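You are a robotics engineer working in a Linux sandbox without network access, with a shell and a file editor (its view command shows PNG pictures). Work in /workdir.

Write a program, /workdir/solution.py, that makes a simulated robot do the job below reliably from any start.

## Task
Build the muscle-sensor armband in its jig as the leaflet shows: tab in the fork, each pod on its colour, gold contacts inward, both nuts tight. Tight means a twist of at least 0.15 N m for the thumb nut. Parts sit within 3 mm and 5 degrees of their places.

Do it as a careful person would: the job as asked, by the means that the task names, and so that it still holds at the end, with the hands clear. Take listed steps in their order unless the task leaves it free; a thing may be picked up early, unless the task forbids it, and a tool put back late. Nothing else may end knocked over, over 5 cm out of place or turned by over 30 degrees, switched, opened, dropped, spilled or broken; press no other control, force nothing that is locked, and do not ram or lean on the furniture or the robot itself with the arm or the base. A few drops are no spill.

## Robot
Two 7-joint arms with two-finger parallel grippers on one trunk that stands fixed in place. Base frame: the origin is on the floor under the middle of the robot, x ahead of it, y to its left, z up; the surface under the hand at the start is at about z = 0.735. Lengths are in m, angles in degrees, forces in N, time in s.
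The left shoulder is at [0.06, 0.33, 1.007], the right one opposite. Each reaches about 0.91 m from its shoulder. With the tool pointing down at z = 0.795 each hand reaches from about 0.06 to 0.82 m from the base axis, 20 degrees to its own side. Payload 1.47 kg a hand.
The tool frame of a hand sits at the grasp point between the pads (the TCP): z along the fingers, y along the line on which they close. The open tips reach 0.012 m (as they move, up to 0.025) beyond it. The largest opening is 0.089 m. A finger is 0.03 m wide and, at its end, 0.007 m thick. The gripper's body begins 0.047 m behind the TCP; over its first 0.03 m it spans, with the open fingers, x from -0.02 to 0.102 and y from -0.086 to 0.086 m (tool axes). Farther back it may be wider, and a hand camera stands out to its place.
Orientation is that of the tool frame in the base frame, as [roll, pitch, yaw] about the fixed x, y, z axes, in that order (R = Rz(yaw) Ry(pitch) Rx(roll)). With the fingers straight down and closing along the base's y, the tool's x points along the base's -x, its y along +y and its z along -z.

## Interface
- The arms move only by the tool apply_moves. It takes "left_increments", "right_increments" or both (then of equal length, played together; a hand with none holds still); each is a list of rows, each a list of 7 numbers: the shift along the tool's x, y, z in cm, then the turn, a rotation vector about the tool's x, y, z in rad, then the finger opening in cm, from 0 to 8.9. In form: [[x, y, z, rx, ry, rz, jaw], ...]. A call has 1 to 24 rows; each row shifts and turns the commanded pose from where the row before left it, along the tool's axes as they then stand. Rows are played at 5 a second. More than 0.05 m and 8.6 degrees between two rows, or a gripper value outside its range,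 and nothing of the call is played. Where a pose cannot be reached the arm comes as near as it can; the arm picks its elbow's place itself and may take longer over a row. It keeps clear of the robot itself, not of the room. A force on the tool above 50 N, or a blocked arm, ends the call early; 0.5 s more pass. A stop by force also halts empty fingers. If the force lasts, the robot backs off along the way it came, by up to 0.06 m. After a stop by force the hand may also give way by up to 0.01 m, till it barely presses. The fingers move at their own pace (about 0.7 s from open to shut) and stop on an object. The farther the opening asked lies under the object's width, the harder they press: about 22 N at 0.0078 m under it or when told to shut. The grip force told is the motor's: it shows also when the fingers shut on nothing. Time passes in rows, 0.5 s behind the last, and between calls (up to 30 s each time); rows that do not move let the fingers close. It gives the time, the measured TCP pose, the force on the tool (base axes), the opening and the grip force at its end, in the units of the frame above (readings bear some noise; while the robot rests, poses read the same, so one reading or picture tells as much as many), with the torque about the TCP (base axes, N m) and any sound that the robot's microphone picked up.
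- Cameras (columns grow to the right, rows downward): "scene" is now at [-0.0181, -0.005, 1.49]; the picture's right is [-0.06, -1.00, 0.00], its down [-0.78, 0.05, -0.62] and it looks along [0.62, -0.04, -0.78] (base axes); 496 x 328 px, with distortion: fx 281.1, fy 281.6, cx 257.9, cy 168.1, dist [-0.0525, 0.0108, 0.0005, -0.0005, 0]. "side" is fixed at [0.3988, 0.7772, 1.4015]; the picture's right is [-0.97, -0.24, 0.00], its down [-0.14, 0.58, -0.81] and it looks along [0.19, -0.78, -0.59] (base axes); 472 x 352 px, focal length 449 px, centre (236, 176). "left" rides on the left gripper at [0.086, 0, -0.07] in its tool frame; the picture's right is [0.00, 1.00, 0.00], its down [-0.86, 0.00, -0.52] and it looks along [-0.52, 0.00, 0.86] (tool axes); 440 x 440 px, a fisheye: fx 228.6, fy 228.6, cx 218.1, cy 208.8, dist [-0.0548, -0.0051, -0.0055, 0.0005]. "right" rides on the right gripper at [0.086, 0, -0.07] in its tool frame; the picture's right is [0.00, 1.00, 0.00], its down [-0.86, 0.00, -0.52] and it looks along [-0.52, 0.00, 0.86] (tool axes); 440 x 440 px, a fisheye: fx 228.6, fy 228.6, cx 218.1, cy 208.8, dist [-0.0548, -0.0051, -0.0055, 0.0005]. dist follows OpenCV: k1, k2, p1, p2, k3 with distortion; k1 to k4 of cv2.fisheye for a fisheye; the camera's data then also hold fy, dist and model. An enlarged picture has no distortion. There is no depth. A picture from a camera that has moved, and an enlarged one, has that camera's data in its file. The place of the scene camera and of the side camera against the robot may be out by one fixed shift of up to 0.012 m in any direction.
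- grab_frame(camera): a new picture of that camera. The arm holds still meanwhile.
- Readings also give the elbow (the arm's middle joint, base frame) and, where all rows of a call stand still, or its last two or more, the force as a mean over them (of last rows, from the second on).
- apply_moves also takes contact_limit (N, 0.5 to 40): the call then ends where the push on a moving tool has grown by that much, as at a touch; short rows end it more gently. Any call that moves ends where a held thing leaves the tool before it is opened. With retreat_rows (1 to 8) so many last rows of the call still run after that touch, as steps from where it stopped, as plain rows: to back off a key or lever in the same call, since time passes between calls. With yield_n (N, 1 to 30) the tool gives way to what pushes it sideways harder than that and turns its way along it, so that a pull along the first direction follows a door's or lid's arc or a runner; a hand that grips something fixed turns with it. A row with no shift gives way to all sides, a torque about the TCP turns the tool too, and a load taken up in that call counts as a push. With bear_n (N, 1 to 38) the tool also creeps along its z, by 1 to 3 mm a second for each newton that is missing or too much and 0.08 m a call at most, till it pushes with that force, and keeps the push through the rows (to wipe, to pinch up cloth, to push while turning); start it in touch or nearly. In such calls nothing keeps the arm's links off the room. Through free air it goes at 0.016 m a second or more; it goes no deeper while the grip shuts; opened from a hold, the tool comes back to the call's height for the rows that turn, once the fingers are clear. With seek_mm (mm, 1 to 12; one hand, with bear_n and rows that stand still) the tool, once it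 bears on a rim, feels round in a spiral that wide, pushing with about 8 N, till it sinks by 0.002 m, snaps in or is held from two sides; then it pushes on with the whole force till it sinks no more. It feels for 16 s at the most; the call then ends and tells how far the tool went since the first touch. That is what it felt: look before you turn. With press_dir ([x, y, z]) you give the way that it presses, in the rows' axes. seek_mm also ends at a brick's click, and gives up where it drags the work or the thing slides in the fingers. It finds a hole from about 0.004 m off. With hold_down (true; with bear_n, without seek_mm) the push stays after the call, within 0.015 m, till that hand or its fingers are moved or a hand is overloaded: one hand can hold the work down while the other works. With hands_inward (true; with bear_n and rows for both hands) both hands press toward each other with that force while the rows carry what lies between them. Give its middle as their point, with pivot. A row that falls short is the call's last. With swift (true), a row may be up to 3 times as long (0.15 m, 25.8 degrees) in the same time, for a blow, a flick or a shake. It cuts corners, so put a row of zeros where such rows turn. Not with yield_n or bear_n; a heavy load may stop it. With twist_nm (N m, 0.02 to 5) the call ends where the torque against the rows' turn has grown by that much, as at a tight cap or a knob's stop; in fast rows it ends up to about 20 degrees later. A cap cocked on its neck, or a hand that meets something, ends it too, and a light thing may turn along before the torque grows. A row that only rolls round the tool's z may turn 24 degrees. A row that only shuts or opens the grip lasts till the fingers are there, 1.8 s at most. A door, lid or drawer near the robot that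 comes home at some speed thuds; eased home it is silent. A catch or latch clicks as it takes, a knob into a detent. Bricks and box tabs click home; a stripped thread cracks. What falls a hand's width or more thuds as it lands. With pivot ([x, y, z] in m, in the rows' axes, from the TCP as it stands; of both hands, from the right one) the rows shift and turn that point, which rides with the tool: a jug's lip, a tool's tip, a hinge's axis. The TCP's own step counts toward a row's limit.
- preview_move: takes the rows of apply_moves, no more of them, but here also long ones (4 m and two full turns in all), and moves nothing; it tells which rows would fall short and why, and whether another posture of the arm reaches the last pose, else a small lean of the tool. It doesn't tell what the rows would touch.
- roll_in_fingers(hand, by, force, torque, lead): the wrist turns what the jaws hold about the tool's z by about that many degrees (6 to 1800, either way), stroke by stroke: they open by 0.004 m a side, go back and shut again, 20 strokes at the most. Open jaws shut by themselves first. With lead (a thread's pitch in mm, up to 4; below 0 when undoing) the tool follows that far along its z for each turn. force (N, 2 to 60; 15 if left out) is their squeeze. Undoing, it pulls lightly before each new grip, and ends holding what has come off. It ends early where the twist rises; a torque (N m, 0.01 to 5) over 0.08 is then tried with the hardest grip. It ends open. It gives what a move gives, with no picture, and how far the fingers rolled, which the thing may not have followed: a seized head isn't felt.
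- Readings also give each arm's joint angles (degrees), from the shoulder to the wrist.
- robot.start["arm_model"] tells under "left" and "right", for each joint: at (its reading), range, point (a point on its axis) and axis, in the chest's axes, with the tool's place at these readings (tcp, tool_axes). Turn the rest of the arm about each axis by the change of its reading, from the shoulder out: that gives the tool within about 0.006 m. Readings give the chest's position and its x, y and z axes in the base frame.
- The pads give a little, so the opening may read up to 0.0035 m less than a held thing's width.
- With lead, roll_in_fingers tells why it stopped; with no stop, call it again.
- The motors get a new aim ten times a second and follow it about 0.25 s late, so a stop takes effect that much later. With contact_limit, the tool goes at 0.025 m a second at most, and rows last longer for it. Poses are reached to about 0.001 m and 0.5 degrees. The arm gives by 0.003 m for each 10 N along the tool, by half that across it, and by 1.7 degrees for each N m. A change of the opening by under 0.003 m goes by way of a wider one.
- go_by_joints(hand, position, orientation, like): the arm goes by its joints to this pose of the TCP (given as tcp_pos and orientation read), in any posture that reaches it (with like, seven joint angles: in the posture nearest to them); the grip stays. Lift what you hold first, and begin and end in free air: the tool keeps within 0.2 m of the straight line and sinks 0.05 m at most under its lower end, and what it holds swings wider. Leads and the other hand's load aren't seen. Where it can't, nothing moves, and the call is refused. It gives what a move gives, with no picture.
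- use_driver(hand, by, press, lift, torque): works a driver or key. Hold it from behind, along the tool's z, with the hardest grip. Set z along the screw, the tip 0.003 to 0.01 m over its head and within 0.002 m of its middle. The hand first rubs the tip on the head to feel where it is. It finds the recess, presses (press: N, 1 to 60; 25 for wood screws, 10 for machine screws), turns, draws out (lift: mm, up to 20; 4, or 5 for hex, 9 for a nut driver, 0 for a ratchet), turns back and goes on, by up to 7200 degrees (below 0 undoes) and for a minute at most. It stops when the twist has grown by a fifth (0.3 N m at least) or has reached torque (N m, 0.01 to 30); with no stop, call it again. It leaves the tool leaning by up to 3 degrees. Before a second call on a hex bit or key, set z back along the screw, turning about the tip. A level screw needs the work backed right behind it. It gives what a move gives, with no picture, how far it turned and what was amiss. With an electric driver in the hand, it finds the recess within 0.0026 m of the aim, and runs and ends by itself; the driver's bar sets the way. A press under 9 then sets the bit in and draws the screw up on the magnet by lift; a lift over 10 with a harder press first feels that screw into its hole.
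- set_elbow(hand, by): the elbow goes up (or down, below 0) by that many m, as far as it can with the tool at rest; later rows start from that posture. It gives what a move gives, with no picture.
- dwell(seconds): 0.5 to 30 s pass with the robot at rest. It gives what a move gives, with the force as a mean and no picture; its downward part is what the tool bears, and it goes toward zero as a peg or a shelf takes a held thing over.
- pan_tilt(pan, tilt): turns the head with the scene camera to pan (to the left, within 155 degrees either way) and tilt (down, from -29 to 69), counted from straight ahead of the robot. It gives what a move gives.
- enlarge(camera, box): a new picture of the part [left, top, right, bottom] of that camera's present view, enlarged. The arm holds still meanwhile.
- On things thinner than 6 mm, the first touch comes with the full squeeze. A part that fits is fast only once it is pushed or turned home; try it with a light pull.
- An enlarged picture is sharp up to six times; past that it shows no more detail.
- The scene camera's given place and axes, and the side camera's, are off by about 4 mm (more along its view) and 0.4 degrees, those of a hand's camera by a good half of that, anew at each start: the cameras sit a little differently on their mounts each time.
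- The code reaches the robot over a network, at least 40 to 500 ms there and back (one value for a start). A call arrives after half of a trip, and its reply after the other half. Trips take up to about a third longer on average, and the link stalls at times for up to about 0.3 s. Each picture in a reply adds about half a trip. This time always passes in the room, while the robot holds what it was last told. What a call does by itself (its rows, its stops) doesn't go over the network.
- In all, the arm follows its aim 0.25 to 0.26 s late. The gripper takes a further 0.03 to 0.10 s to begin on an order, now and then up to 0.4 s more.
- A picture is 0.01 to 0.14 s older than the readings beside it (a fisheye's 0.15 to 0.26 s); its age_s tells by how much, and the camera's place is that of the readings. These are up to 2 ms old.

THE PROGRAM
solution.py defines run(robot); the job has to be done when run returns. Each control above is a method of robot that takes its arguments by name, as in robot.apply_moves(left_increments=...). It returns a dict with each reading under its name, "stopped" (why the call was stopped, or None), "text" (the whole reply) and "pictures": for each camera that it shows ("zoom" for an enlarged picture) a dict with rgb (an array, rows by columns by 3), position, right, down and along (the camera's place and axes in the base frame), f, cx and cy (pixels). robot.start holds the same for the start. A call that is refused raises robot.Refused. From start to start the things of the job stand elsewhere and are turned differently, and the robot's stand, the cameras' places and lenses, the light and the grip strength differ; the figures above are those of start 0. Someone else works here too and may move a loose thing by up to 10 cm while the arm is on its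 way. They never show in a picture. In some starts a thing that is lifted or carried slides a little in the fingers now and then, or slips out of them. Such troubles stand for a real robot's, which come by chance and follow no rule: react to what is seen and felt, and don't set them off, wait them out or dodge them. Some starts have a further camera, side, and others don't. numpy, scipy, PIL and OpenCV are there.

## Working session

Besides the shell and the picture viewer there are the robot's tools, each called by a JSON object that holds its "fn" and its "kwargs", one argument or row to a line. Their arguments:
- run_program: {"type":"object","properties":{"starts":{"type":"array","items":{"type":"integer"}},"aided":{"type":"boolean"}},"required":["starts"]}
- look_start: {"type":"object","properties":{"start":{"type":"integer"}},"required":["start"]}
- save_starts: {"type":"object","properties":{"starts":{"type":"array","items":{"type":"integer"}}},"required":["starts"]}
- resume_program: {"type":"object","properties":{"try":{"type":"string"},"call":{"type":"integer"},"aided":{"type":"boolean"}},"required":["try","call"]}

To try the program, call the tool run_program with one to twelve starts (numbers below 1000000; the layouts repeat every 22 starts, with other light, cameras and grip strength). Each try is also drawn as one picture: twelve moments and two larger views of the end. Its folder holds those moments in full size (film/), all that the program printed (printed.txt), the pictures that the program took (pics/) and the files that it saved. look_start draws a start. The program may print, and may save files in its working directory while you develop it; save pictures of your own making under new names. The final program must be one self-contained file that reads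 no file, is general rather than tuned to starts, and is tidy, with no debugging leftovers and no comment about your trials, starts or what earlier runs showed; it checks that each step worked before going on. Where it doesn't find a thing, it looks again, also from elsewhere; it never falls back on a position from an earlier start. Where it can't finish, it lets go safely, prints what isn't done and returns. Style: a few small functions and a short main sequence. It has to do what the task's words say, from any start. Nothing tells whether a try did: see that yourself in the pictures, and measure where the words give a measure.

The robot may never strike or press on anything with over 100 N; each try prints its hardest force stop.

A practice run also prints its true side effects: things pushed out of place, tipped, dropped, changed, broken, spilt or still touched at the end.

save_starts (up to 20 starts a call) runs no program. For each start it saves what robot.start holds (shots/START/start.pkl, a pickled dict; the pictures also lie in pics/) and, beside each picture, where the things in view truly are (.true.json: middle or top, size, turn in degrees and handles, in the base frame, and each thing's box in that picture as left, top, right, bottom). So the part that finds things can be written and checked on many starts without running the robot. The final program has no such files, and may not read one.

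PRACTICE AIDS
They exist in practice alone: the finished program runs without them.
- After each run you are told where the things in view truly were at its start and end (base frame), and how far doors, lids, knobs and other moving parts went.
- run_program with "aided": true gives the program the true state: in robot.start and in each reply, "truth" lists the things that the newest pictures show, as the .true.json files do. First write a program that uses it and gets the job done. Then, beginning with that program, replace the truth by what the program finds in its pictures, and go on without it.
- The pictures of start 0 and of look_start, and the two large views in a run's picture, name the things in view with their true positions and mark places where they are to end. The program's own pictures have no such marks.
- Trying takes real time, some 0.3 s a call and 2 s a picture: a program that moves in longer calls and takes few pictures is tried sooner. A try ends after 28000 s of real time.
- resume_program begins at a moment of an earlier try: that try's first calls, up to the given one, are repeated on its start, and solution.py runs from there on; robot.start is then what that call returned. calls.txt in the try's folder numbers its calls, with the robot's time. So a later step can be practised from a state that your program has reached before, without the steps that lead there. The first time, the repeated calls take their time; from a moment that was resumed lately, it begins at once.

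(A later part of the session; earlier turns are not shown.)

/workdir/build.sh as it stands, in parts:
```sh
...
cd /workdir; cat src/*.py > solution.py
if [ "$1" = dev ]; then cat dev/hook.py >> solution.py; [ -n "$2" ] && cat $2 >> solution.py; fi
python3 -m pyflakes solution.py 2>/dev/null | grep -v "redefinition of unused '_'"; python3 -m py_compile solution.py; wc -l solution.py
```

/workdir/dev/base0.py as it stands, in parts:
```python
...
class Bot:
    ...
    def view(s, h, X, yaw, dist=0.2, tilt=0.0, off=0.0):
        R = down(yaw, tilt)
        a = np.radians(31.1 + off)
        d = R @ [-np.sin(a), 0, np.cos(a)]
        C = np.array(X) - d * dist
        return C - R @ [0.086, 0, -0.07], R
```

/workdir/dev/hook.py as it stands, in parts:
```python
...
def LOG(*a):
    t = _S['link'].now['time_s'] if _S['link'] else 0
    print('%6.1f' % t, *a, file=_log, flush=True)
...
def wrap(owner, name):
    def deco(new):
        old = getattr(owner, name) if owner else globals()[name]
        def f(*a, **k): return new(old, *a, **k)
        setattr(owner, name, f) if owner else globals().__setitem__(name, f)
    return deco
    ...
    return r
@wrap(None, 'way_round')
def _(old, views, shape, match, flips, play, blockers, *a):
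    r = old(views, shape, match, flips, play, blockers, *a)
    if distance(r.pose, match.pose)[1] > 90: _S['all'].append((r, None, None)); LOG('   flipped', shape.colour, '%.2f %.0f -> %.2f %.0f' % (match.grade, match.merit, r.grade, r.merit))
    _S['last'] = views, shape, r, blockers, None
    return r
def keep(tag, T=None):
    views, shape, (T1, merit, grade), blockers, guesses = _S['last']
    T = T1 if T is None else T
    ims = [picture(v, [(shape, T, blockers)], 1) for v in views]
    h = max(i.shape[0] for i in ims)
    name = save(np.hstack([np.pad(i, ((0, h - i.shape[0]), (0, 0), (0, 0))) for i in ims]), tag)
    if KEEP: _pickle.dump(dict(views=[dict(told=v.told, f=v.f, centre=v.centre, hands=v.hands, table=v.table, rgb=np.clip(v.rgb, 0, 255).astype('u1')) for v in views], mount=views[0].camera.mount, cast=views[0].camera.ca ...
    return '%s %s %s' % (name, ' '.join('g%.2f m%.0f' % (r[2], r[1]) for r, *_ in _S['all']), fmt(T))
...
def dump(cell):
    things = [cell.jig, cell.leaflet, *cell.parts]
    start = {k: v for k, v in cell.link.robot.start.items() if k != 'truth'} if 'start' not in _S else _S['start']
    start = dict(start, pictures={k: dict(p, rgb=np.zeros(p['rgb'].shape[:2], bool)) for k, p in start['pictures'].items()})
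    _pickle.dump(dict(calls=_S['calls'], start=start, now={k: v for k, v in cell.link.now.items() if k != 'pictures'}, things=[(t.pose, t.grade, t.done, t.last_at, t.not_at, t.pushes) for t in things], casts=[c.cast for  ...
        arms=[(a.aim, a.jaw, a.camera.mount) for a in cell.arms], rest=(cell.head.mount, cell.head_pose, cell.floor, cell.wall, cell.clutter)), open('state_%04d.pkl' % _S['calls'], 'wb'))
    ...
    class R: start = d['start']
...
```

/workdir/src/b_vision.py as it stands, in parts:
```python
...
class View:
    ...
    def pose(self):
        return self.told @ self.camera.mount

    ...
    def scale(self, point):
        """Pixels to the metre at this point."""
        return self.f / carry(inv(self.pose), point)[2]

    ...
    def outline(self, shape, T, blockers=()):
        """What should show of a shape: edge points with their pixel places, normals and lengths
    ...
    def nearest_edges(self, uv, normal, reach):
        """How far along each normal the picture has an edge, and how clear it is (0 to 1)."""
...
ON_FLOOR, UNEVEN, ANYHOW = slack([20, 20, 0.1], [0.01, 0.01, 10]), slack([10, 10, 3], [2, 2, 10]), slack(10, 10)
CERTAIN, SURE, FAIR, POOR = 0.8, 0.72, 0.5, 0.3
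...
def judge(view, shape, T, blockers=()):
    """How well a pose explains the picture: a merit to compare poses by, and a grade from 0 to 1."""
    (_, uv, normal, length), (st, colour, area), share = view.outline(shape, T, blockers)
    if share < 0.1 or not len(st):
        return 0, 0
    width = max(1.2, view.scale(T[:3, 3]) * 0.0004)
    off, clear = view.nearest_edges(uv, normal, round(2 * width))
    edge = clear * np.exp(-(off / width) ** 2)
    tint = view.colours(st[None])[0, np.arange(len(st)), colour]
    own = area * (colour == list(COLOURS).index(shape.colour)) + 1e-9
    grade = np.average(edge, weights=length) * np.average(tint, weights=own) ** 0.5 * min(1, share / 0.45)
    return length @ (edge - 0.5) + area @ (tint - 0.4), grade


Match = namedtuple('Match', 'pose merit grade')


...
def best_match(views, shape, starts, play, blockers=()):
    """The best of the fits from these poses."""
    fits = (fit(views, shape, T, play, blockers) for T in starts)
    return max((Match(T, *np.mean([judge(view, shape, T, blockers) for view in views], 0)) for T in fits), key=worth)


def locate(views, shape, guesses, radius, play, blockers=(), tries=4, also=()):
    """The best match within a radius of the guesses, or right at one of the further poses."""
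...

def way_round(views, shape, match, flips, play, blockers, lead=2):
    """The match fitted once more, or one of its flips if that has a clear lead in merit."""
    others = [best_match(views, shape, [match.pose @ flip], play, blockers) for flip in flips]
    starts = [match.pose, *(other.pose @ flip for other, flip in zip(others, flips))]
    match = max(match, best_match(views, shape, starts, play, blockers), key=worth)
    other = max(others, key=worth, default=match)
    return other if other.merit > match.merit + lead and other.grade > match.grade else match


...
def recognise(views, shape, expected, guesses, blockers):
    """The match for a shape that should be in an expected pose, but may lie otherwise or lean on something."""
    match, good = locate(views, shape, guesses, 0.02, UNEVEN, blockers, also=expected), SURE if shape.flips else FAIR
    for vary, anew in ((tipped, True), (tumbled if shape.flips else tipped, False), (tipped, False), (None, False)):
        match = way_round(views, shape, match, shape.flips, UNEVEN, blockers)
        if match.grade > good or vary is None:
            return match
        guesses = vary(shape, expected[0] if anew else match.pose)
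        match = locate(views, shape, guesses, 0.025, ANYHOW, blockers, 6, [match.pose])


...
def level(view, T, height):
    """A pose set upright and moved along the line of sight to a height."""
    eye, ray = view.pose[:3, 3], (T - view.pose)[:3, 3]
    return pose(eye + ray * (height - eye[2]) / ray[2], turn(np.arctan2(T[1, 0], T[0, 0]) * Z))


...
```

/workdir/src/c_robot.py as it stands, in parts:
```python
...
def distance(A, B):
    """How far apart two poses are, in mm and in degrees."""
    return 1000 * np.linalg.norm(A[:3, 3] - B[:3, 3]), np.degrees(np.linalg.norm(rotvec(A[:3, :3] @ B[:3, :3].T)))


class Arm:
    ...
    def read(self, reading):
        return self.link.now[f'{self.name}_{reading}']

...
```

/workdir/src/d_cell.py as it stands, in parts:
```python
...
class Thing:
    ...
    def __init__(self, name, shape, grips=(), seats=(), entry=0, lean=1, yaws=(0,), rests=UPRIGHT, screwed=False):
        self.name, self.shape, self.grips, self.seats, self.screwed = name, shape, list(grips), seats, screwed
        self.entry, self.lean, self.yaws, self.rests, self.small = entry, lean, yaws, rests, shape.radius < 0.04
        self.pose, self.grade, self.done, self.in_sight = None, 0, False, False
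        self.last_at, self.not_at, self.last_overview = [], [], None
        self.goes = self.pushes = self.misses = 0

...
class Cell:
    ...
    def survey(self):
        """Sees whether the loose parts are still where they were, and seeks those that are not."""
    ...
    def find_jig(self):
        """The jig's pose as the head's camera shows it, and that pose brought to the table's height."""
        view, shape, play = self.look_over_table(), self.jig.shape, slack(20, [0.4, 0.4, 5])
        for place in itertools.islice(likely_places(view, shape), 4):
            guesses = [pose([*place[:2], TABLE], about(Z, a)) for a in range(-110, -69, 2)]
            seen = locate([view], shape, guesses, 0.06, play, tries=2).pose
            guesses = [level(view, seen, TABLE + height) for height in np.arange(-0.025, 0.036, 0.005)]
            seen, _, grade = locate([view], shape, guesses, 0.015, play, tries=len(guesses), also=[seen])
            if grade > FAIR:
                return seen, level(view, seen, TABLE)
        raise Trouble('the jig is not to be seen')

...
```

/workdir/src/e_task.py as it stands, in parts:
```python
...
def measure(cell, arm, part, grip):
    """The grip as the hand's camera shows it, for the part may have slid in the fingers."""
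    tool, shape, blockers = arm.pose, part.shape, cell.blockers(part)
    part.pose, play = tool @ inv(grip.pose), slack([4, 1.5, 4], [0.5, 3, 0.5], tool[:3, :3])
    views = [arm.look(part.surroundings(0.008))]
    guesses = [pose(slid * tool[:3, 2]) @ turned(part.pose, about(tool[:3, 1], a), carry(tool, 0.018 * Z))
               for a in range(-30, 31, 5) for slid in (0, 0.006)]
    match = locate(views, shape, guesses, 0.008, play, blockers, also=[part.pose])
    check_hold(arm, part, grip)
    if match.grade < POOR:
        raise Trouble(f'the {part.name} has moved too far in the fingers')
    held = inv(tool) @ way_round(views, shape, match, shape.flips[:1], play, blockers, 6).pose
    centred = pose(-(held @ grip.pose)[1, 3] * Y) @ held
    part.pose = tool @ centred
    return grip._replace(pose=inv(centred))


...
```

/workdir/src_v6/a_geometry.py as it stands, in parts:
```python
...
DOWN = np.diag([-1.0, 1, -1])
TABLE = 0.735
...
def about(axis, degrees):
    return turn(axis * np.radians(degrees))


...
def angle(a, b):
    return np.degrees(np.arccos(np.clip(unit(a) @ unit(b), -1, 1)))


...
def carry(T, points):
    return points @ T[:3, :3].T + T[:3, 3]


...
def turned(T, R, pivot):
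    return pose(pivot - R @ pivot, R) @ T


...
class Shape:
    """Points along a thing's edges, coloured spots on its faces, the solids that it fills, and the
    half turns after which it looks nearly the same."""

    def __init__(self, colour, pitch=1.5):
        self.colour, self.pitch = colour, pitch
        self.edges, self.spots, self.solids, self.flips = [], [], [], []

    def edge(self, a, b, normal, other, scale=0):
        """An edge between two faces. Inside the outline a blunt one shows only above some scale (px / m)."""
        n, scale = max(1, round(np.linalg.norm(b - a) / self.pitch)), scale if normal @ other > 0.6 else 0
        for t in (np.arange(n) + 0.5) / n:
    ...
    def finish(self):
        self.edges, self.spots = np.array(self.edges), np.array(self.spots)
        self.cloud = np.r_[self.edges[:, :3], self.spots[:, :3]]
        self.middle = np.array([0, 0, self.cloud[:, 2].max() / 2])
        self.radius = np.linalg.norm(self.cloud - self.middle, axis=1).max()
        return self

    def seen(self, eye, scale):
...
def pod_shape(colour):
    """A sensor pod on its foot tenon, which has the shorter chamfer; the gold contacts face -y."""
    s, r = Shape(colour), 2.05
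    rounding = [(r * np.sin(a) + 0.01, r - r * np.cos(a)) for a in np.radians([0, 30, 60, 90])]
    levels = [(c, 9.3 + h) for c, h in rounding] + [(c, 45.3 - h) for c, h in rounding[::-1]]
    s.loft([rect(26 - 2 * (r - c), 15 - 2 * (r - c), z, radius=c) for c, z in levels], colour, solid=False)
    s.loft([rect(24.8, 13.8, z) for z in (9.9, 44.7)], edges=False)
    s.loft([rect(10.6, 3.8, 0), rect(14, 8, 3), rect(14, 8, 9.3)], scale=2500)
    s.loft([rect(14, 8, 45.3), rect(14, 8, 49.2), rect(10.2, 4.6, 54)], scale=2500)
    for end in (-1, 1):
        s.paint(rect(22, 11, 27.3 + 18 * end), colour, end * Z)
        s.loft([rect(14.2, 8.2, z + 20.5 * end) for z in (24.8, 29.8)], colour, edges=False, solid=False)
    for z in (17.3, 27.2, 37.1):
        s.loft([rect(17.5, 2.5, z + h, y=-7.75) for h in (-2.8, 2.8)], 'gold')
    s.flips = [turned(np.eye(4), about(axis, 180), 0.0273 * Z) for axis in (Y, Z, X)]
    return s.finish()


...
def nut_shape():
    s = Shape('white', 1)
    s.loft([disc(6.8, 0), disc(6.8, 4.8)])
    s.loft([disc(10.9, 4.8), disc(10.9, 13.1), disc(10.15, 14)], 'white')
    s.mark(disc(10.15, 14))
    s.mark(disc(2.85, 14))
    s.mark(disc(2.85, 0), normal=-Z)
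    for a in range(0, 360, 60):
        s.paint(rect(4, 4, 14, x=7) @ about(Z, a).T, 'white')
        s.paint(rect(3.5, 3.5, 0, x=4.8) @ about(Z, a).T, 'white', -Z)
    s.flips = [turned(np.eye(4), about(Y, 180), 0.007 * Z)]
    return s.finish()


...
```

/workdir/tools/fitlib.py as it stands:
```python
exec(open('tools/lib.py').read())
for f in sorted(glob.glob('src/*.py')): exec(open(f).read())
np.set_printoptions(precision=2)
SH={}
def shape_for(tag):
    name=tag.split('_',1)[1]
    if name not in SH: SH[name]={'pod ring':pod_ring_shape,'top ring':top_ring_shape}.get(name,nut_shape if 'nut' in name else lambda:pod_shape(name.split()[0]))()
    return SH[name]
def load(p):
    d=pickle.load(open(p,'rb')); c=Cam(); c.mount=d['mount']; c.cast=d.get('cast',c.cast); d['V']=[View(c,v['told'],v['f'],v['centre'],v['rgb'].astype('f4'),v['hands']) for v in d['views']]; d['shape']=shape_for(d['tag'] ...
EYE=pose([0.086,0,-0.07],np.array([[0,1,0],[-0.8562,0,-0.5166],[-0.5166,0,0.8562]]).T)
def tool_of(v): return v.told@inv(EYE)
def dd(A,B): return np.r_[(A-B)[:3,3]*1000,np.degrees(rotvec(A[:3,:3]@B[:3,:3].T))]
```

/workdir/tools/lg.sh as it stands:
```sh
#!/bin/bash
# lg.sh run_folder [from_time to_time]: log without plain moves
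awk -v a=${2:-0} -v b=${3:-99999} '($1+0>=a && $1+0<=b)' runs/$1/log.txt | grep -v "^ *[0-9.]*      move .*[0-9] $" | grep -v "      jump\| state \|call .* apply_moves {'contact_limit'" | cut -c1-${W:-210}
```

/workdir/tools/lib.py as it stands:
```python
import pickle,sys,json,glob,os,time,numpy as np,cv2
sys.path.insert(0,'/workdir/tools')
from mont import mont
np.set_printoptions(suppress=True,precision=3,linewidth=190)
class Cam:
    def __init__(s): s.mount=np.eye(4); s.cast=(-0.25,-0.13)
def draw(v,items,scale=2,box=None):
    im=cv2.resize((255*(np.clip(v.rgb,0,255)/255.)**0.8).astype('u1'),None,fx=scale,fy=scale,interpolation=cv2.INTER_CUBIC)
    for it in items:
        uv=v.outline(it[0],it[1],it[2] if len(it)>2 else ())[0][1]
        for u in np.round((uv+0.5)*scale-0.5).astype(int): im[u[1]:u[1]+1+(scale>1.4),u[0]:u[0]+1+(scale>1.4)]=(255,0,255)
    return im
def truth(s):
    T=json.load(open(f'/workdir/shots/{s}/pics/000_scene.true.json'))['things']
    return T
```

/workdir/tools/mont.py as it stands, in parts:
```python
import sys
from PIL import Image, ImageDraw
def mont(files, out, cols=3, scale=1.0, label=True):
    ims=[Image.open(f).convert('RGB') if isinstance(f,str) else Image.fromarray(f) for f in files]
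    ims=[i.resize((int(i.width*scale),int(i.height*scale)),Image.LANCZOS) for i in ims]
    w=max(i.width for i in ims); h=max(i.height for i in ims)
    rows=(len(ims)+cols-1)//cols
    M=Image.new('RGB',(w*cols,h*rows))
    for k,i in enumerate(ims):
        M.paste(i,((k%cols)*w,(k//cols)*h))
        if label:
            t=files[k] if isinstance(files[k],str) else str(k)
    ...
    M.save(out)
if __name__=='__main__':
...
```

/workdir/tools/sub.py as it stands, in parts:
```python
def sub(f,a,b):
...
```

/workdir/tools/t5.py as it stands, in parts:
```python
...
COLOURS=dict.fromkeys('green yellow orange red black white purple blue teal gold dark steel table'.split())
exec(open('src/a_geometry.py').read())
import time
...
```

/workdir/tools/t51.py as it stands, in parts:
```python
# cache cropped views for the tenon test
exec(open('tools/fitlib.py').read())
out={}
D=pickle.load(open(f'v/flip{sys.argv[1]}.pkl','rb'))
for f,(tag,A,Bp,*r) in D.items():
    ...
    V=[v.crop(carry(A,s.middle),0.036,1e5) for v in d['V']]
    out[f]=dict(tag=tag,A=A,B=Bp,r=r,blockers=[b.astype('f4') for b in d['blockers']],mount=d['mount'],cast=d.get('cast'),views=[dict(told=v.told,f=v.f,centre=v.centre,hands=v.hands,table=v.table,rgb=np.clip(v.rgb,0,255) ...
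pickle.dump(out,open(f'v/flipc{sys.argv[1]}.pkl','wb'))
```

View /workdir/v/a.png

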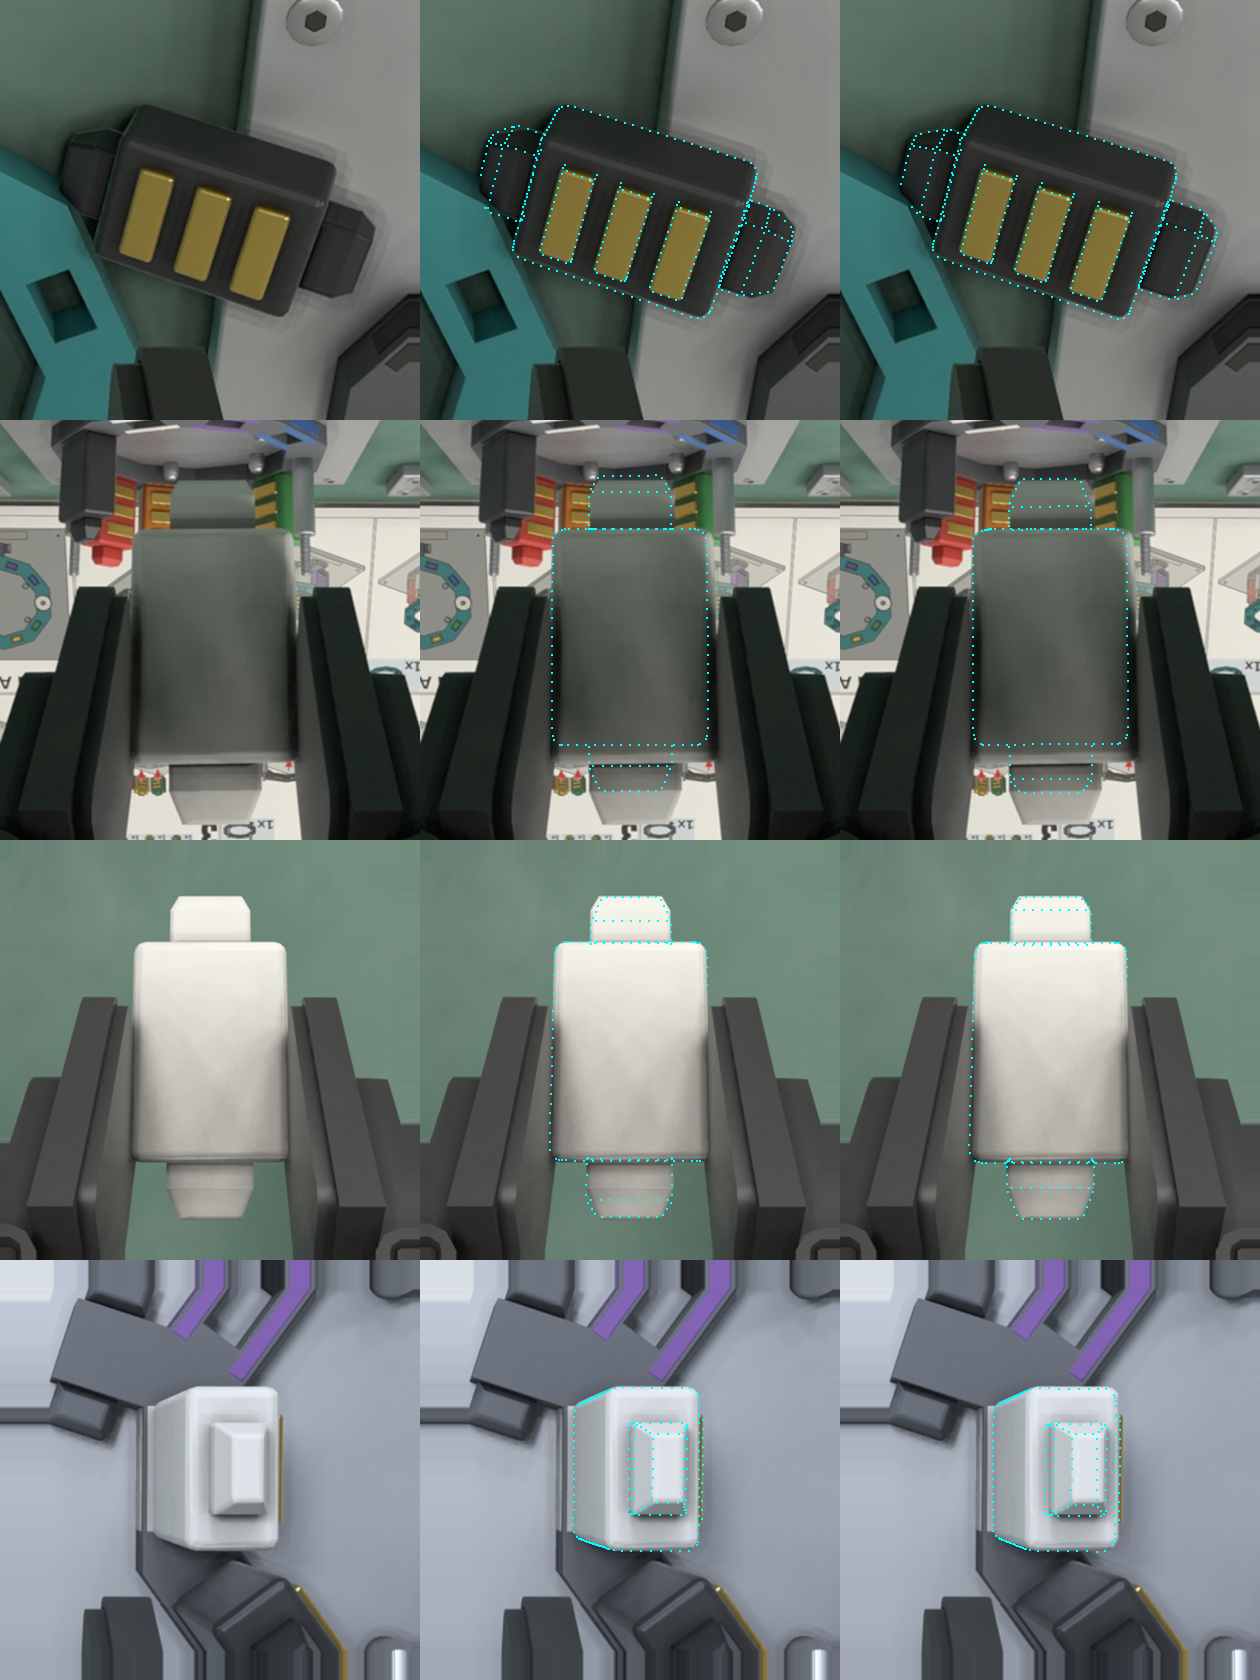

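```bash
cd /workdir && cat > tools/t52.py <<'EOF'
exec(open('tools/fitlib.py').read().replace("exec(open(f).read())","exec(open(f).read().replace('np.clip(peak[best] / 0.5, 0, 1)','peak[best] / 0.5'))"))
D=pickle.load(open(f'v/flip{sys.argv[1]}.pkl','rb'))
def parts(view,s,T,B):
    (P,uv,normal,length),_,_=view.outline(s,T,B)
    if not len(uv): return np.zeros((0,8))
    width = max(1.2, view.scale(T[:3, 3]) * 0.0004)
    off, clear = view.nearest_edges(uv, normal, round(2 * width))
    off1, clear1 = view.nearest_edges(uv, normal, round(width))
    apart=cKDTree(carry(s.flips[0],s.edges[:,:3])).query(P)[0]
    return np.c_[P[:,2]*1000,length,off/width,clear,apart*1000,off1/width,clear1,clear1]
out={}
for f,(tag,A,Bp,*r) in D.items():
    d=load(f); s,V,B=d['shape'],d['V'],d['blockers']
    out[f]=tag,r,[np.concatenate([parts(v,s,T,B) for v in V]) for T in (A,Bp)]
pickle.dump(out,open(f'v/ten{sys.argv[1]}.pkl','wb'))
EOF
(OMP_NUM_THREADS=1 python3 tools/t52.py 0 & OMP_NUM_THREADS=1 python3 tools/t52.py 1; wait)
cat > tools/t53.py <<'EOF'
exec(open('tools/lib.py').read())
D={**pickle.load(open('v/ten0.pkl','rb')),**pickle.load(open('v/ten1.pkl','rb'))}
wrong=lambda f,t:('027_start33' in f and ('red' in t and 44<=int(f[-7:-4])<=50 or 'o068' in f)) or ('025_start14' in f and int(f[-7:-4]) in (50,52)) or '025_start13/o108' in f
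sel=dict(ch=lambda R:((R[:,0]>0.01)&(R[:,0]<3.01))|((R[:,0]>49.19)&(R[:,0]<53.99)),ends=lambda R:(R[:,0]<3.01)|(R[:,0]>49.19),apart1=lambda R:R[:,4]>1,apart08=lambda R:R[:,4]>0.8)
ms=dict(clip=lambda R:np.minimum(R[:,3],1)*np.exp(-R[:,2]**2),sqrt=lambda R:R[:,3]**.5*np.exp(-R[:,2]**2),log1p=lambda R:np.log1p(R[:,3])*np.exp(-R[:,2]**2),sqrt2=lambda R:(R[:,3]*np.exp(-R[:,2]**2))**.5,near=lambda R:R[:,6]**.5,nlog=lambda R:np.log(R[:,6]+0.2),log=lambda R:np.log(0.2+R[:,3]*np.exp(-R[:,2]**2)))
for sn,s in sel.items():
  for mn,m in ms.items():
    res={}
    for f,(tag,r,P) in D.items():
        a,b=[(m(R)*R[:,1])[s(R)].sum()/(R[s(R),1].sum()+1e-6) for R in P]
        res[f]=a-b,wrong(f,tag)
    e=np.array([v[0] for v in res.values() if not v[1]]); k=np.median(e)
    print('%-8s %-6s'%(sn,mn),'med %.2f neg %d'%(k,(e<0).sum()),(np.sort(e)[[0,1,2,7,35]]/k).round(2),np.sort([v[0]/k for v in res.values() if v[1]]).round(2)[::-1])
EOF
python3 tools/t53.py
```

```text
ch       clip   med 0.29 neg 6 [-0.65 -0.21 -0.08  0.12  0.38] [-0.1  -0.55 -0.73 -0.74 -0.93 -1.14 -1.24 -1.47 -1.55 -1.57]
ch       sqrt   med 0.57 neg 7 [-0.46 -0.44 -0.15  0.02  0.34] [-0.1  -0.45 -0.46 -0.5  -0.71 -0.97 -1.13 -1.29 -1.53 -1.63]
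ch       log1p  med 0.46 neg 6 [-0.44 -0.43 -0.1   0.07  0.39] [-0.1  -0.46 -0.48 -0.51 -0.65 -0.91 -1.11 -1.31 -1.5  -1.51]
ch       sqrt2  med 0.52 neg 9 [-0.65 -0.64 -0.08 -0.03  0.36] [-0.16 -0.28 -0.43 -0.48 -0.71 -0.76 -1.   -1.26 -1.47 -1.48]
ch       near   med 0.49 neg 18 [-0.85 -0.75 -0.48 -0.11  0.25] [ 0.16  0.03 -0.56 -0.85 -0.89 -0.98 -1.01 -1.64 -1.95 -2.15]
ch       nlog   med 0.68 neg 8 [-0.58 -0.52 -0.43 -0.01  0.32] [-0.02 -0.12 -0.86 -0.91 -0.93 -1.01 -1.15 -1.65 -1.73 -2.02]
ch       log    med 0.75 neg 3 [-0.55 -0.53 -0.03  0.18  0.43] [-0.19 -0.38 -0.59 -0.59 -0.74 -0.81 -1.07 -1.15 -1.24 -1.41]
ends     clip   med 0.22 neg 7 [-0.23 -0.17 -0.17  0.    0.24] [-0.12 -0.3  -0.35 -0.39 -0.77 -1.05 -1.17 -1.24 -1.3  -1.33]
ends     sqrt   med 0.42 neg 17 [-0.42 -0.37 -0.33 -0.17  0.2 ] [-0.1  -0.14 -0.19 -0.46 -0.46 -0.89 -0.97 -1.28 -1.41 -1.45]
ends     log1p  med 0.34 neg 12 [-0.36 -0.36 -0.32 -0.16  0.21] [-0.11 -0.11 -0.18 -0.44 -0.46 -0.83 -0.95 -1.3  -1.32 -1.36]
ends     sqrt2  med 0.36 neg 18 [-0.55 -0.55 -0.34 -0.09  0.18] [-0.14 -0.17 -0.21 -0.41 -0.45 -0.64 -0.93 -1.28 -1.37 -1.43]
ends     near   med 0.32 neg 60 [-0.97 -0.9  -0.71 -0.52 -0.17] [ 0.44  0.04 -0.06 -0.84 -0.85 -1.13 -1.34 -1.76 -2.01 -2.09]
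ends     nlog   med 0.44 neg 44 [-0.96 -0.71 -0.61 -0.45 -0.03] [ 0.23 -0.23 -0.38 -0.98 -1.01 -1.06 -1.53 -1.8  -1.82 -2.05]
ends     log    med 0.51 neg 5 [-0.46 -0.45 -0.21  0.05  0.23] [-0.15 -0.25 -0.31 -0.33 -0.67 -0.72 -0.98 -1.21 -1.32 -1.37]
apart1   clip   med 0.27 neg 26 [-0.67 -0.66 -0.48 -0.27  0.08] [ 0.05 -0.39 -0.68 -0.69 -0.91 -1.12 -1.13 -1.84 -1.96 -2.06]
apart1   sqrt   med 0.45 neg 56 [-1.42 -1.13 -0.92 -0.63 -0.17] [ 0.17 -0.22 -0.28 -0.41 -0.77 -0.85 -1.32 -1.82 -2.02 -2.34]
apart1   log1p  med 0.38 neg 51 [-1.1  -0.9  -0.86 -0.51 -0.11] [ 0.18 -0.18 -0.32 -0.38 -0.71 -0.85 -1.17 -1.68 -1.94 -2.08]
apart1   sqrt2  med 0.42 neg 78 [-1.63 -1.09 -1.01 -0.77 -0.23] [ 0.18  0.12 -0.1  -0.53 -0.68 -0.85 -0.99 -1.39 -2.1  -2.15]
apart1   near   med 0.38 neg 114 [-2.16 -1.6  -1.52 -1.27 -0.52] [ 0.75  0.5  -0.05 -1.1  -1.22 -1.27 -1.38 -1.43 -2.7  -3.46]
apart1   nlog   med 0.57 neg 67 [-1.37 -1.17 -1.   -0.78 -0.17] [ 0.42  0.25 -0.5  -1.08 -1.15 -1.37 -1.42 -1.44 -2.61 -2.64]
apart1   log    med 0.67 neg 57 [-0.92 -0.91 -0.83 -0.5  -0.16] [ 0.14  0.02 -0.27 -0.54 -0.76 -0.87 -0.98 -1.34 -1.44 -2.09]
apart08  clip   med 0.29 neg 9 [-0.72 -0.32 -0.28 -0.01  0.31] [-0.07 -0.42 -0.73 -1.02 -1.05 -1.07 -1.19 -1.58 -1.74 -1.76]
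apart08  sqrt   med 0.55 neg 11 [-0.39 -0.37 -0.24 -0.14  0.3 ] [-0.02 -0.48 -0.53 -0.65 -0.69 -1.24 -1.36 -1.4  -1.98 -2.06]
apart08  log1p  med 0.44 neg 9 [-0.4  -0.35 -0.24 -0.02  0.33] [-0.02 -0.41 -0.59 -0.62 -0.7  -1.18 -1.36 -1.38 -1.83 -1.99]
apart08  sqrt2  med 0.48 neg 13 [-0.67 -0.67 -0.25 -0.04  0.31] [-0.05 -0.36 -0.57 -0.57 -0.72 -1.02 -1.28 -1.5  -1.95 -2.15]
apart08  near   med 0.44 neg 23 [-0.96 -0.88 -0.7  -0.36  0.13] [ 0.29 -0.02 -0.7  -0.78 -1.29 -1.33 -1.46 -2.02 -2.74 -2.79]
apart08  nlog   med 0.65 neg 15 [-0.75 -0.64 -0.51 -0.24  0.21] [ 0.06 -0.15 -0.79 -0.97 -1.31 -1.38 -1.53 -1.79 -2.06 -2.37]
apart08  log    med 0.73 neg 8 [-0.57 -0.56 -0.15 -0.    0.33] [-0.1  -0.41 -0.56 -0.73 -0.84 -1.1  -1.34 -1.35 -1.48 -1.82]
```

```bash
cd /workdir && grep -A1 -h "flipped" runs/02[2-7]*/log.txt | grep -E "measure|inspect" | awk '{print $2,$3,$4}' | sed -E 's/(green|yellow|orange|red|black|white|purple|blue) pod/pod/; s/(first|second) nut/nut/' | sort | uniq -c; grep -B1 -E "measure.*nut" runs/02[2-7]*/log.txt | grep flipped; grep -c leant runs/027*/log.txt | tr '\n' ' '; cat tools/st.py; cat tools/t24.py
```

```text
      1 inspect nut
     20 inspect pod
      4 measure pod
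runs/027_start17/log.txt:0 runs/027_start18/log.txt:0 runs/027_start19/log.txt:0 runs/027_start20/log.txt:0 runs/027_start21/log.txt:0 runs/027_start29/log.txt:0 runs/027_start32/log.txt:0 runs/027_start33/log.txt:0 runs/027_start35/log.txt:0 runs/027_start38/log.txt:0 # offline cell from a dumped state
exec(open('tools/fitlib.py').read())
def cell_from(path):
    d=pickle.load(open(path,'rb'))
    class R: start=d['start']; Refused=ValueError
    cell=Cell(R); cell.link.now.update(d['now'])
    for t,v in zip([cell.jig,cell.leaflet,*cell.parts],d['things']): t.pose,t.grade,t.done,t.last_at,t.not_at,t.pushes=(*v,0)[:6]
    for a,v in zip(cell.arms,d['arms']): a.aim,a.jaw,a.camera.mount=v; a.aim=a.home
    cell.head.mount,cell.head_pose,cell.floor,cell.wall,cell.clutter=d['rest']
    run=os.path.dirname(path)
    if os.path.exists(run+'/pics/006_zoom.json'):
        from PIL import Image
        P=[dict(json.load(open(f'{run}/pics/{i:03d}_zoom.json')),rgb=np.array(Image.open(f'{run}/pics/{i:03d}_zoom.png').convert('RGB'))) for i in range(6,12)]
        cell.overview=stitch(cell.head,P)
    return cell
def last_state(run): return sorted(glob.glob(f'runs/{run}/state_*.pkl'))[-1]
def fm(T): return '(%.0f %.0f %.0f|yaw %.0f tilt %.0f)'%(*(T[:3,3]*1000),np.degrees(np.arctan2(T[1,0],T[0,0])),min(angle(T[:3,2],Z),angle(T[:3,2],-Z)))
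exec(open('tools/fitlib.py').read())
ims=[]
for p in sys.argv[2:]:
    d=load(p); sh=d['shape']; t=time.time()
    if not d['tag'].startswith('inspect'): continue
    m=recognise(d['V'],sh,d['guesses'][:1],d['guesses'],d['blockers'])
    e=dd(m.pose,d['T']); e[:3]=1000*(carry(m.pose,sh.middle)-carry(d['T'],sh.middle))
    print(p[9:],d['tag'],'g %.2f m %.0f'%(m.grade,m.merit),'share',np.array([v.outline(sh,m.pose,d['blockers'])[2] for v in d['V']]),'tbl',d['V'][0].table[3],'tilt %.0f'%angle(m.pose[:3,2],Z),e.round(1),'%.0fs'%(time.time()-t),'<<<' if np.abs(e).max()>3 else '',flush=True)
    if sys.argv[1]=='1': ims+=[draw(v,[(sh,m.pose,d['blockers'])],1) for v in d['V']]
if ims: mont(ims,'v/a.jpg',6,0.7,False)
```

```bash
cd /workdir && cp -r src src_v7 && cat > /tmp/e.py <<'EOF'
exec(open('/workdir/tools/sub.py').read())
sub('a_geometry.py','''    """Points along a thing's edges, coloured spots on its faces, the solids that it fills, and the
    half turns after which it looks nearly the same."""
''','''    """Points along a thing's edges, coloured spots on its faces and the solids that it fills. After
    its flip it looks nearly the same; only its chamfers (pairs of heights) tell a pod's top from its foot."""
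''')
sub('a_geometry.py','''        self.colour, self.pitch = colour, pitch
        self.edges, self.spots, self.solids, self.flips = [], [], [], []
''','''        self.colour, self.pitch, self.flip, self.chamfers = colour, pitch, None, ()
        self.edges, self.spots, self.solids = [], [], []
''')
sub('a_geometry.py','''    s.flips = [turned(np.eye(4), about(axis, 180), 0.0273 * Z) for axis in (Y, Z, X)]
''','''    s.flip, s.chamfers = pose(R=about(Z, 180)), (0.1, 3.1, 49.1, 53.9)
''')
sub('a_geometry.py','''    s.flips = [turned(np.eye(4), about(Y, 180), 0.007 * Z)]
''','''    s.flip = pose(0.014 * Z, DOWN)
''')
sub('b_vision.py','''    """How well a pose explains the picture: a merit to compare poses by, and a grade from 0 to 1."""
    (_, uv, normal, length), (st, colour, area), share = view.outline(shape, T, blockers)
    if share < 0.1 or not len(st):
        return 0, 0
''','''    """How well a pose explains the picture: a merit to compare poses by, and grades from 0 to 1 for
    the whole and for the chamfers."""
    (points, uv, normal, length), (st, colour, area), share = view.outline(shape, T, blockers)
    if share < 0.1 or not len(st):
        return 0, 0, 0
''')
sub('b_vision.py','''    return length @ (edge - 0.5) + area @ (tint - 0.4), grade


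Match = namedtuple('Match', 'pose merit grade')
''','''    chamfers = length * (np.digitize(1000 * points[:, 2], shape.chamfers) % 2) + 1e-9
    return length @ (edge - 0.5) + area @ (tint - 0.4), grade, np.average(edge, weights=chamfers)


Match = namedtuple('Match', 'pose merit grade chamfer_grade')
''')
sub('b_vision.py','''def way_round(views, shape, match, flips, play, blockers, lead=2):
    """The match fitted once more, or one of its flips if that has a clear lead in merit."""
    others = [best_match(views, shape, [match.pose @ flip], play, blockers) for flip in flips]
    starts = [match.pose, *(other.pose @ flip for other, flip in zip(others, flips))]
    match = max(match, best_match(views, shape, starts, play, blockers), key=worth)
    other = max(others, key=worth, default=match)
    return other if other.merit > match.merit + lead and other.grade > match.grade else match
''','''def way_round(views, shape, match, blockers):
    """The match fitted once more, or its flip if that has a clear lead in merit."""
    other = best_match(views, shape, [match.pose @ shape.flip], UNEVEN, blockers)
    match = max(match, best_match(views, shape, [match.pose, other.pose @ shape.flip], UNEVEN, blockers), key=worth)
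    return other if other.merit > match.merit + 2 and other.grade > match.grade else match


def way_up(views, shape, match, expected, play, blockers):
    """The match, turned end for end if the chamfers say so; in doubt its top is where it is expected."""
    if not shape.chamfers:
        return match
    other = best_match(views, shape, [match.pose @ pose(0.0546 * Z, DOWN)], play, blockers)
    return max(match, other, key=lambda m: m.chamfer_grade + m.grade / 2 + 0.055 * m.pose[:3, 2] @ expected[:3, 2])
''')
sub('b_vision.py','''    match, good = locate(views, shape, guesses, 0.02, UNEVEN, blockers, also=expected), SURE if shape.flips else FAIR
    for vary, anew in ((tipped, True), (tumbled if shape.flips else tipped, False), (tipped, False), (None, False)):
        match = way_round(views, shape, match, shape.flips, UNEVEN, blockers)
        if match.grade > good or vary is None:
            return match
''','''    match, good = locate(views, shape, guesses, 0.02, UNEVEN, blockers, also=expected), SURE if shape.small else FAIR
    for vary, anew in ((tipped, True), (tumbled if shape.small else tipped, False), (tipped, False), (None, False)):
        match = way_up(views, shape, way_round(views, shape, match, blockers), expected[0], UNEVEN, blockers)
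        if match.grade > good or vary is None:
            return match
''')
sub('a_geometry.py','self.colour, self.pitch, self.flip, self.chamfers = colour, pitch, None, ()','self.colour, self.pitch, self.flip, self.chamfers = colour, pitch, np.eye(4), ()')
sub('a_geometry.py','''        self.radius = np.linalg.norm(self.cloud - self.middle, axis=1).max()
''','''        self.radius = np.linalg.norm(self.cloud - self.middle, axis=1).max()
        self.small = self.radius < 0.04
''')
sub('d_cell.py','entry, lean, yaws, rests, shape.radius < 0.04','entry, lean, yaws, rests, shape.small')
sub('d_cell.py','''            seen, _, grade = locate([view], shape, guesses, 0.015, play, tries=len(guesses), also=[seen])
            if grade > FAIR:
                return seen, level(view, seen, TABLE)
''','''            match = locate([view], shape, guesses, 0.015, play, tries=len(guesses), also=[seen])
            if match.grade > FAIR:
                return match.pose, level(view, match.pose, TABLE)
''')
sub('e_task.py','way_round(views, shape, match, shape.flips[:1], play, blockers, 6).pose','way_up(views, shape, match, part.pose, play, blockers).pose')
s=open('dev/hook.py').read()
s=s.replace('''@wrap(None, 'way_round')
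def _(old, views, shape, match, flips, play, blockers, *a):
    r = old(views, shape, match, flips, play, blockers, *a)
    if distance(r.pose, match.pose)[1] > 90: _S['all'].append((r, None, None)); LOG('   flipped', shape.colour, '%.2f %.0f -> %.2f %.0f' % (match.grade, match.merit, r.grade, r.merit))
''','''@wrap(None, 'way_up')
def _(old, views, shape, match, expected, play, blockers):
    r = old(views, shape, match, expected, play, blockers)
    if r is not match or r.pose[:3, 2] @ expected[:3, 2] < 0: _S['all'].append((r, None, None)); LOG('   flipped', shape.colour, '%.2f %.2f -> %.2f %.2f, to expected %.1f' % (*match[2:], *r[2:], r.pose[:3, 2] @ expected[:3, 2]))
''').replace('(T1, merit, grade)','(T1, *_)')
open('dev/hook.py','w').write(s)
EOF
python3 /tmp/e.py; grep -n "flips" src/*.py dev/hook.py; ./build.sh
cat > tools/t54.py <<'EOF'
# regression of recognise on stored inspect views
exec(open('tools/fitlib.py').read())
fs=sorted(f.split('_inspect')[0]+'.pkl' for r in sys.argv[2:] for f in glob.glob(f'runs/{r}*/o*_inspect*.jpg'))
n=0
for p in fs[int(sys.argv[1])::2]:
    d=load(p); sh=d['shape']
    if not sh.small: continue
    old=best_match(d['V'],sh,[d['T']],UNEVEN,d['blockers'])
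    if old.grade<0.5 or (angle(d['T'][:3,2],Z)<5 and old.grade>0.75 and n%6 and 'start33' not in p): n+=1; continue
    n+=1
    m=recognise(d['V'],sh,d['also'],d['guesses'],d['blockers'])
    e=dd(m.pose,d['T']); e[:3]=1000*(carry(m.pose,sh.middle)-carry(d['T'],sh.middle))
    if np.abs(e[:3]).max()>1.5 or angle(m.pose[:3,2],d['T'][:3,2])>4 or sh.chamfers and np.abs(e[3:]).max()>4: print(p[5:],d['tag'],'g %.2f/%.2f -> %.2f/%.2f'%(*old[2:],*m[2:]),'tilt %.0f -> %.0f'%(angle(d['T'][:3,2],Z),angle(m.pose[:3,2],Z)),e.round(0),flush=True)
print(n)
EOF
time (OMP_NUM_THREADS=1 python3 tools/t54.py 0 025 027 & OMP_NUM_THREADS=1 python3 tools/t54.py 1 025 027; wait)
```

```text
1467 solution.py
025_start13/o093.pkl inspect_second nut g 0.69/0.66 -> 0.67/0.64 tilt 1 -> 5 [ 0. -0.  0. -4. -3. 79.]
025_start13/o108.pkl inspect_black pod g 0.67/0.36 -> 0.73/0.72 tilt 71 -> 110 [   0.    1.    0.    4.   60. -169.]
025_start14/o050.pkl inspect_black pod g 0.77/0.56 -> 0.74/0.72 tilt 178 -> 2 [   0.    0.   -1. -105. -146.    1.]
025_start14/o052.pkl inspect_black pod g 0.73/0.46 -> 0.73/0.64 tilt 180 -> 1 [  -0.   -0.   -0. -105. -146.    3.]
027_start32/o021.pkl inspect_white pod g 0.51/0.24 -> 0.45/0.18 tilt 87 -> 88 [-13.   3.  12.  -2.   2.  -1.]
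027_start32/o016.pkl inspect_white pod g 0.53/0.24 -> 0.50/0.19 tilt 86 -> 87 [ -14.   18.   14. -150.    3.   95.]
027_start32/o020.pkl inspect_white pod g 0.51/0.30 -> 0.50/0.21 tilt 82 -> 93 [-15.  23.  14.  13.  48.   7.]
027_start32/o104.pkl inspect_white pod g 0.50/0.47 -> 0.33/0.38 tilt 66 -> 91 [ 11. -31.   8. -66. 107.  36.]
027_start33/o048.pkl inspect_red pod g 0.78/0.36 -> 0.86/0.82 tilt 0 -> 180 [   0.   -0.    1. -180.   -1.   -1.]
378Traceback (most recent call last):
  File "/workdir/tools/t54.py", line 11, in <module>
    m=recognise(d['V'],sh,d['also'],d['guesses'],d['blockers'])
  File "<string>", line 247, in recognise
  File "<string>", line 195, in locate
TypeError: 'NoneType' object is not iterable

real	6m57.210s
user	11m46.864s
sys	0m0.671s
```

```bash
cd /workdir && ls runs/027_start32 | grep -E "state|survey" | head -8; W=200 tools/lg.sh 027_start32 0 330 | cut -c1-190 | head -50; python3 - <<'EOF'
import cv2,glob
f=sorted(glob.glob('/workdir/runs/027_start32/o*survey.jpg'))[0]; im=cv2.imread(f); print(im.shape); cv2.imwrite('/workdir/v/a.jpg',im)
EOF
```

```text
o011_survey.jpg
o026_survey.jpg
o030_survey.jpg
o034_survey.jpg
o038_survey.jpg
o042_survey.jpg
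o046_survey.jpg
o050_survey.jpg
  41.3 calibrate left (657.0 100.7 735.0|yaw -89.8 tilt 0.0) mount [-2.3 -0.3 -4. ] [-0.28, 0.06, 0.01] [('o001', '0.78'), ('o002', '0.67'), ('o003', '0.50'), ('o004', '0.52'), ('o005', '0.3
  67.5 calibrate right (657.0 100.7 735.0|yaw -89.8 tilt 0.0) mount [4.7 0.9 0.3] [0.01, 0.05, -0.1] [('o007', '0.42'), ('o008', '0.45'), ('o009', '0.69'), ('o010', '0.61')] leaflet (775.5 1
  72.4 survey o011 real 101 total 190 cpu 34 rss 350
  72.4   found pod ring 0.81 (510.2 269.9 735.0|yaw -89.9 tilt 0.0)
  72.4   found green pod 0.79 (649.4 286.4 735.0|yaw -118.8 tilt 0.0)
  72.4   found yellow pod 0.82 (629.0 220.9 735.0|yaw -40.1 tilt 0.0)
  72.4   found orange pod 0.87 (486.2 15.0 735.0|yaw 57.9 tilt 0.0)
  72.4   found red pod 0.92 (589.3 73.5 743.0|yaw 112.1 tilt 0.0)
  72.4   found black pod 0.80 (709.1 177.8 743.0|yaw 14.8 tilt 0.0)
  72.4   found white pod 0.76 (755.5 -75.6 744.0|yaw 179.2 tilt 90.0)
  72.4   found purple pod 0.76 (633.5 473.6 735.0|yaw -35.4 tilt 0.0)
  72.4   found blue pod 0.80 (640.3 -289.2 735.0|yaw -6.0 tilt 0.0)
  72.4   found top ring 0.94 (533.2 -154.1 735.0|yaw 21.4 tilt 0.0)
  72.4   found first nut 0.89 (661.5 -45.8 735.0|yaw 120.1 tilt 0.0)
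  72.4   found second nut 0.88 (783.5 -149.8 735.0|yaw 119.5 tilt 0.0)
  72.4   pods 
  72.4 SEEK green pod 0.7872490365467695 (649.4 286.4 735.0|yaw -118.8 tilt 0.0) []
 103.5   inspect green pod True o012 g0.73 m88 (649.3 287.5 735.2|yaw -117.5 tilt 0.3) d[-0.1  1.1  0.2] r[-0.2 -0.2  1.3]  real 16
 103.5   sought 1.00 (649.3 287.5 735.2|yaw -117.5 tilt 0.3)
 103.5 SEEK black pod 0.7995377772170502 (709.1 177.8 743.0|yaw 14.8 tilt 0.0) []
 113.1   inspect black pod True o013 g0.74 m79 (709.7 177.8 742.0|yaw 14.7 tilt 0.7) d[ 0.6  0.  -1. ] r[-0.4 -0.6 -0.1]  real 14
 113.1   sought 1.00 (709.7 177.8 742.0|yaw 14.7 tilt 0.7)
 113.1 SEEK white pod 0.7639917183502235 (755.5 -75.6 744.0|yaw 179.2 tilt 90.0) []
 145.8   inspect white pod False o014 g0.28 m22 g0.45 m65 g0.50 m94 g0.50 m96 g0.49 m95 g0.50 m93 g0.49 m92 g0.50 m93 (735.3 -37.2 756.7|yaw 1.0 tilt 87.0) d[-20.2  38.4  12.7] r[  37.9    5
 227.4   inspect white pod False o015 g0.37 m54 g0.42 m79 g0.45 m70 g0.50 m79 g0.36 m60 g0.36 m58 g0.36 m57 g0.35 m72 (772.8 101.1 758.2|yaw 48.3 tilt 79.1) d[ -6.3 -10.4  14.2] r[-16.4 -81.
 275.9   inspect white pod False o016 g0.20 m16 g0.38 m64 g0.48 m73 g0.54 m93 g0.47 m87 g0.48 m78 g0.49 m92 g0.54 m101 (737.1 -46.0 754.4|yaw 16.7 tilt 85.8) d[-18.4  29.7  10.4] r[ 113.5   
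 328.3   inspect white pod False o017 g0.22 m41 g0.30 m49 g0.31 m55 g0.41 m60 g0.40 m62 g0.33 m61 g0.33 m59 g0.34 m60 (708.3 171.8 742.5|yaw -91.9 tilt 81.5) d[11.  -9.2 -1.5] r[-10.3  -9.9 
(611, 1341, 3)
```

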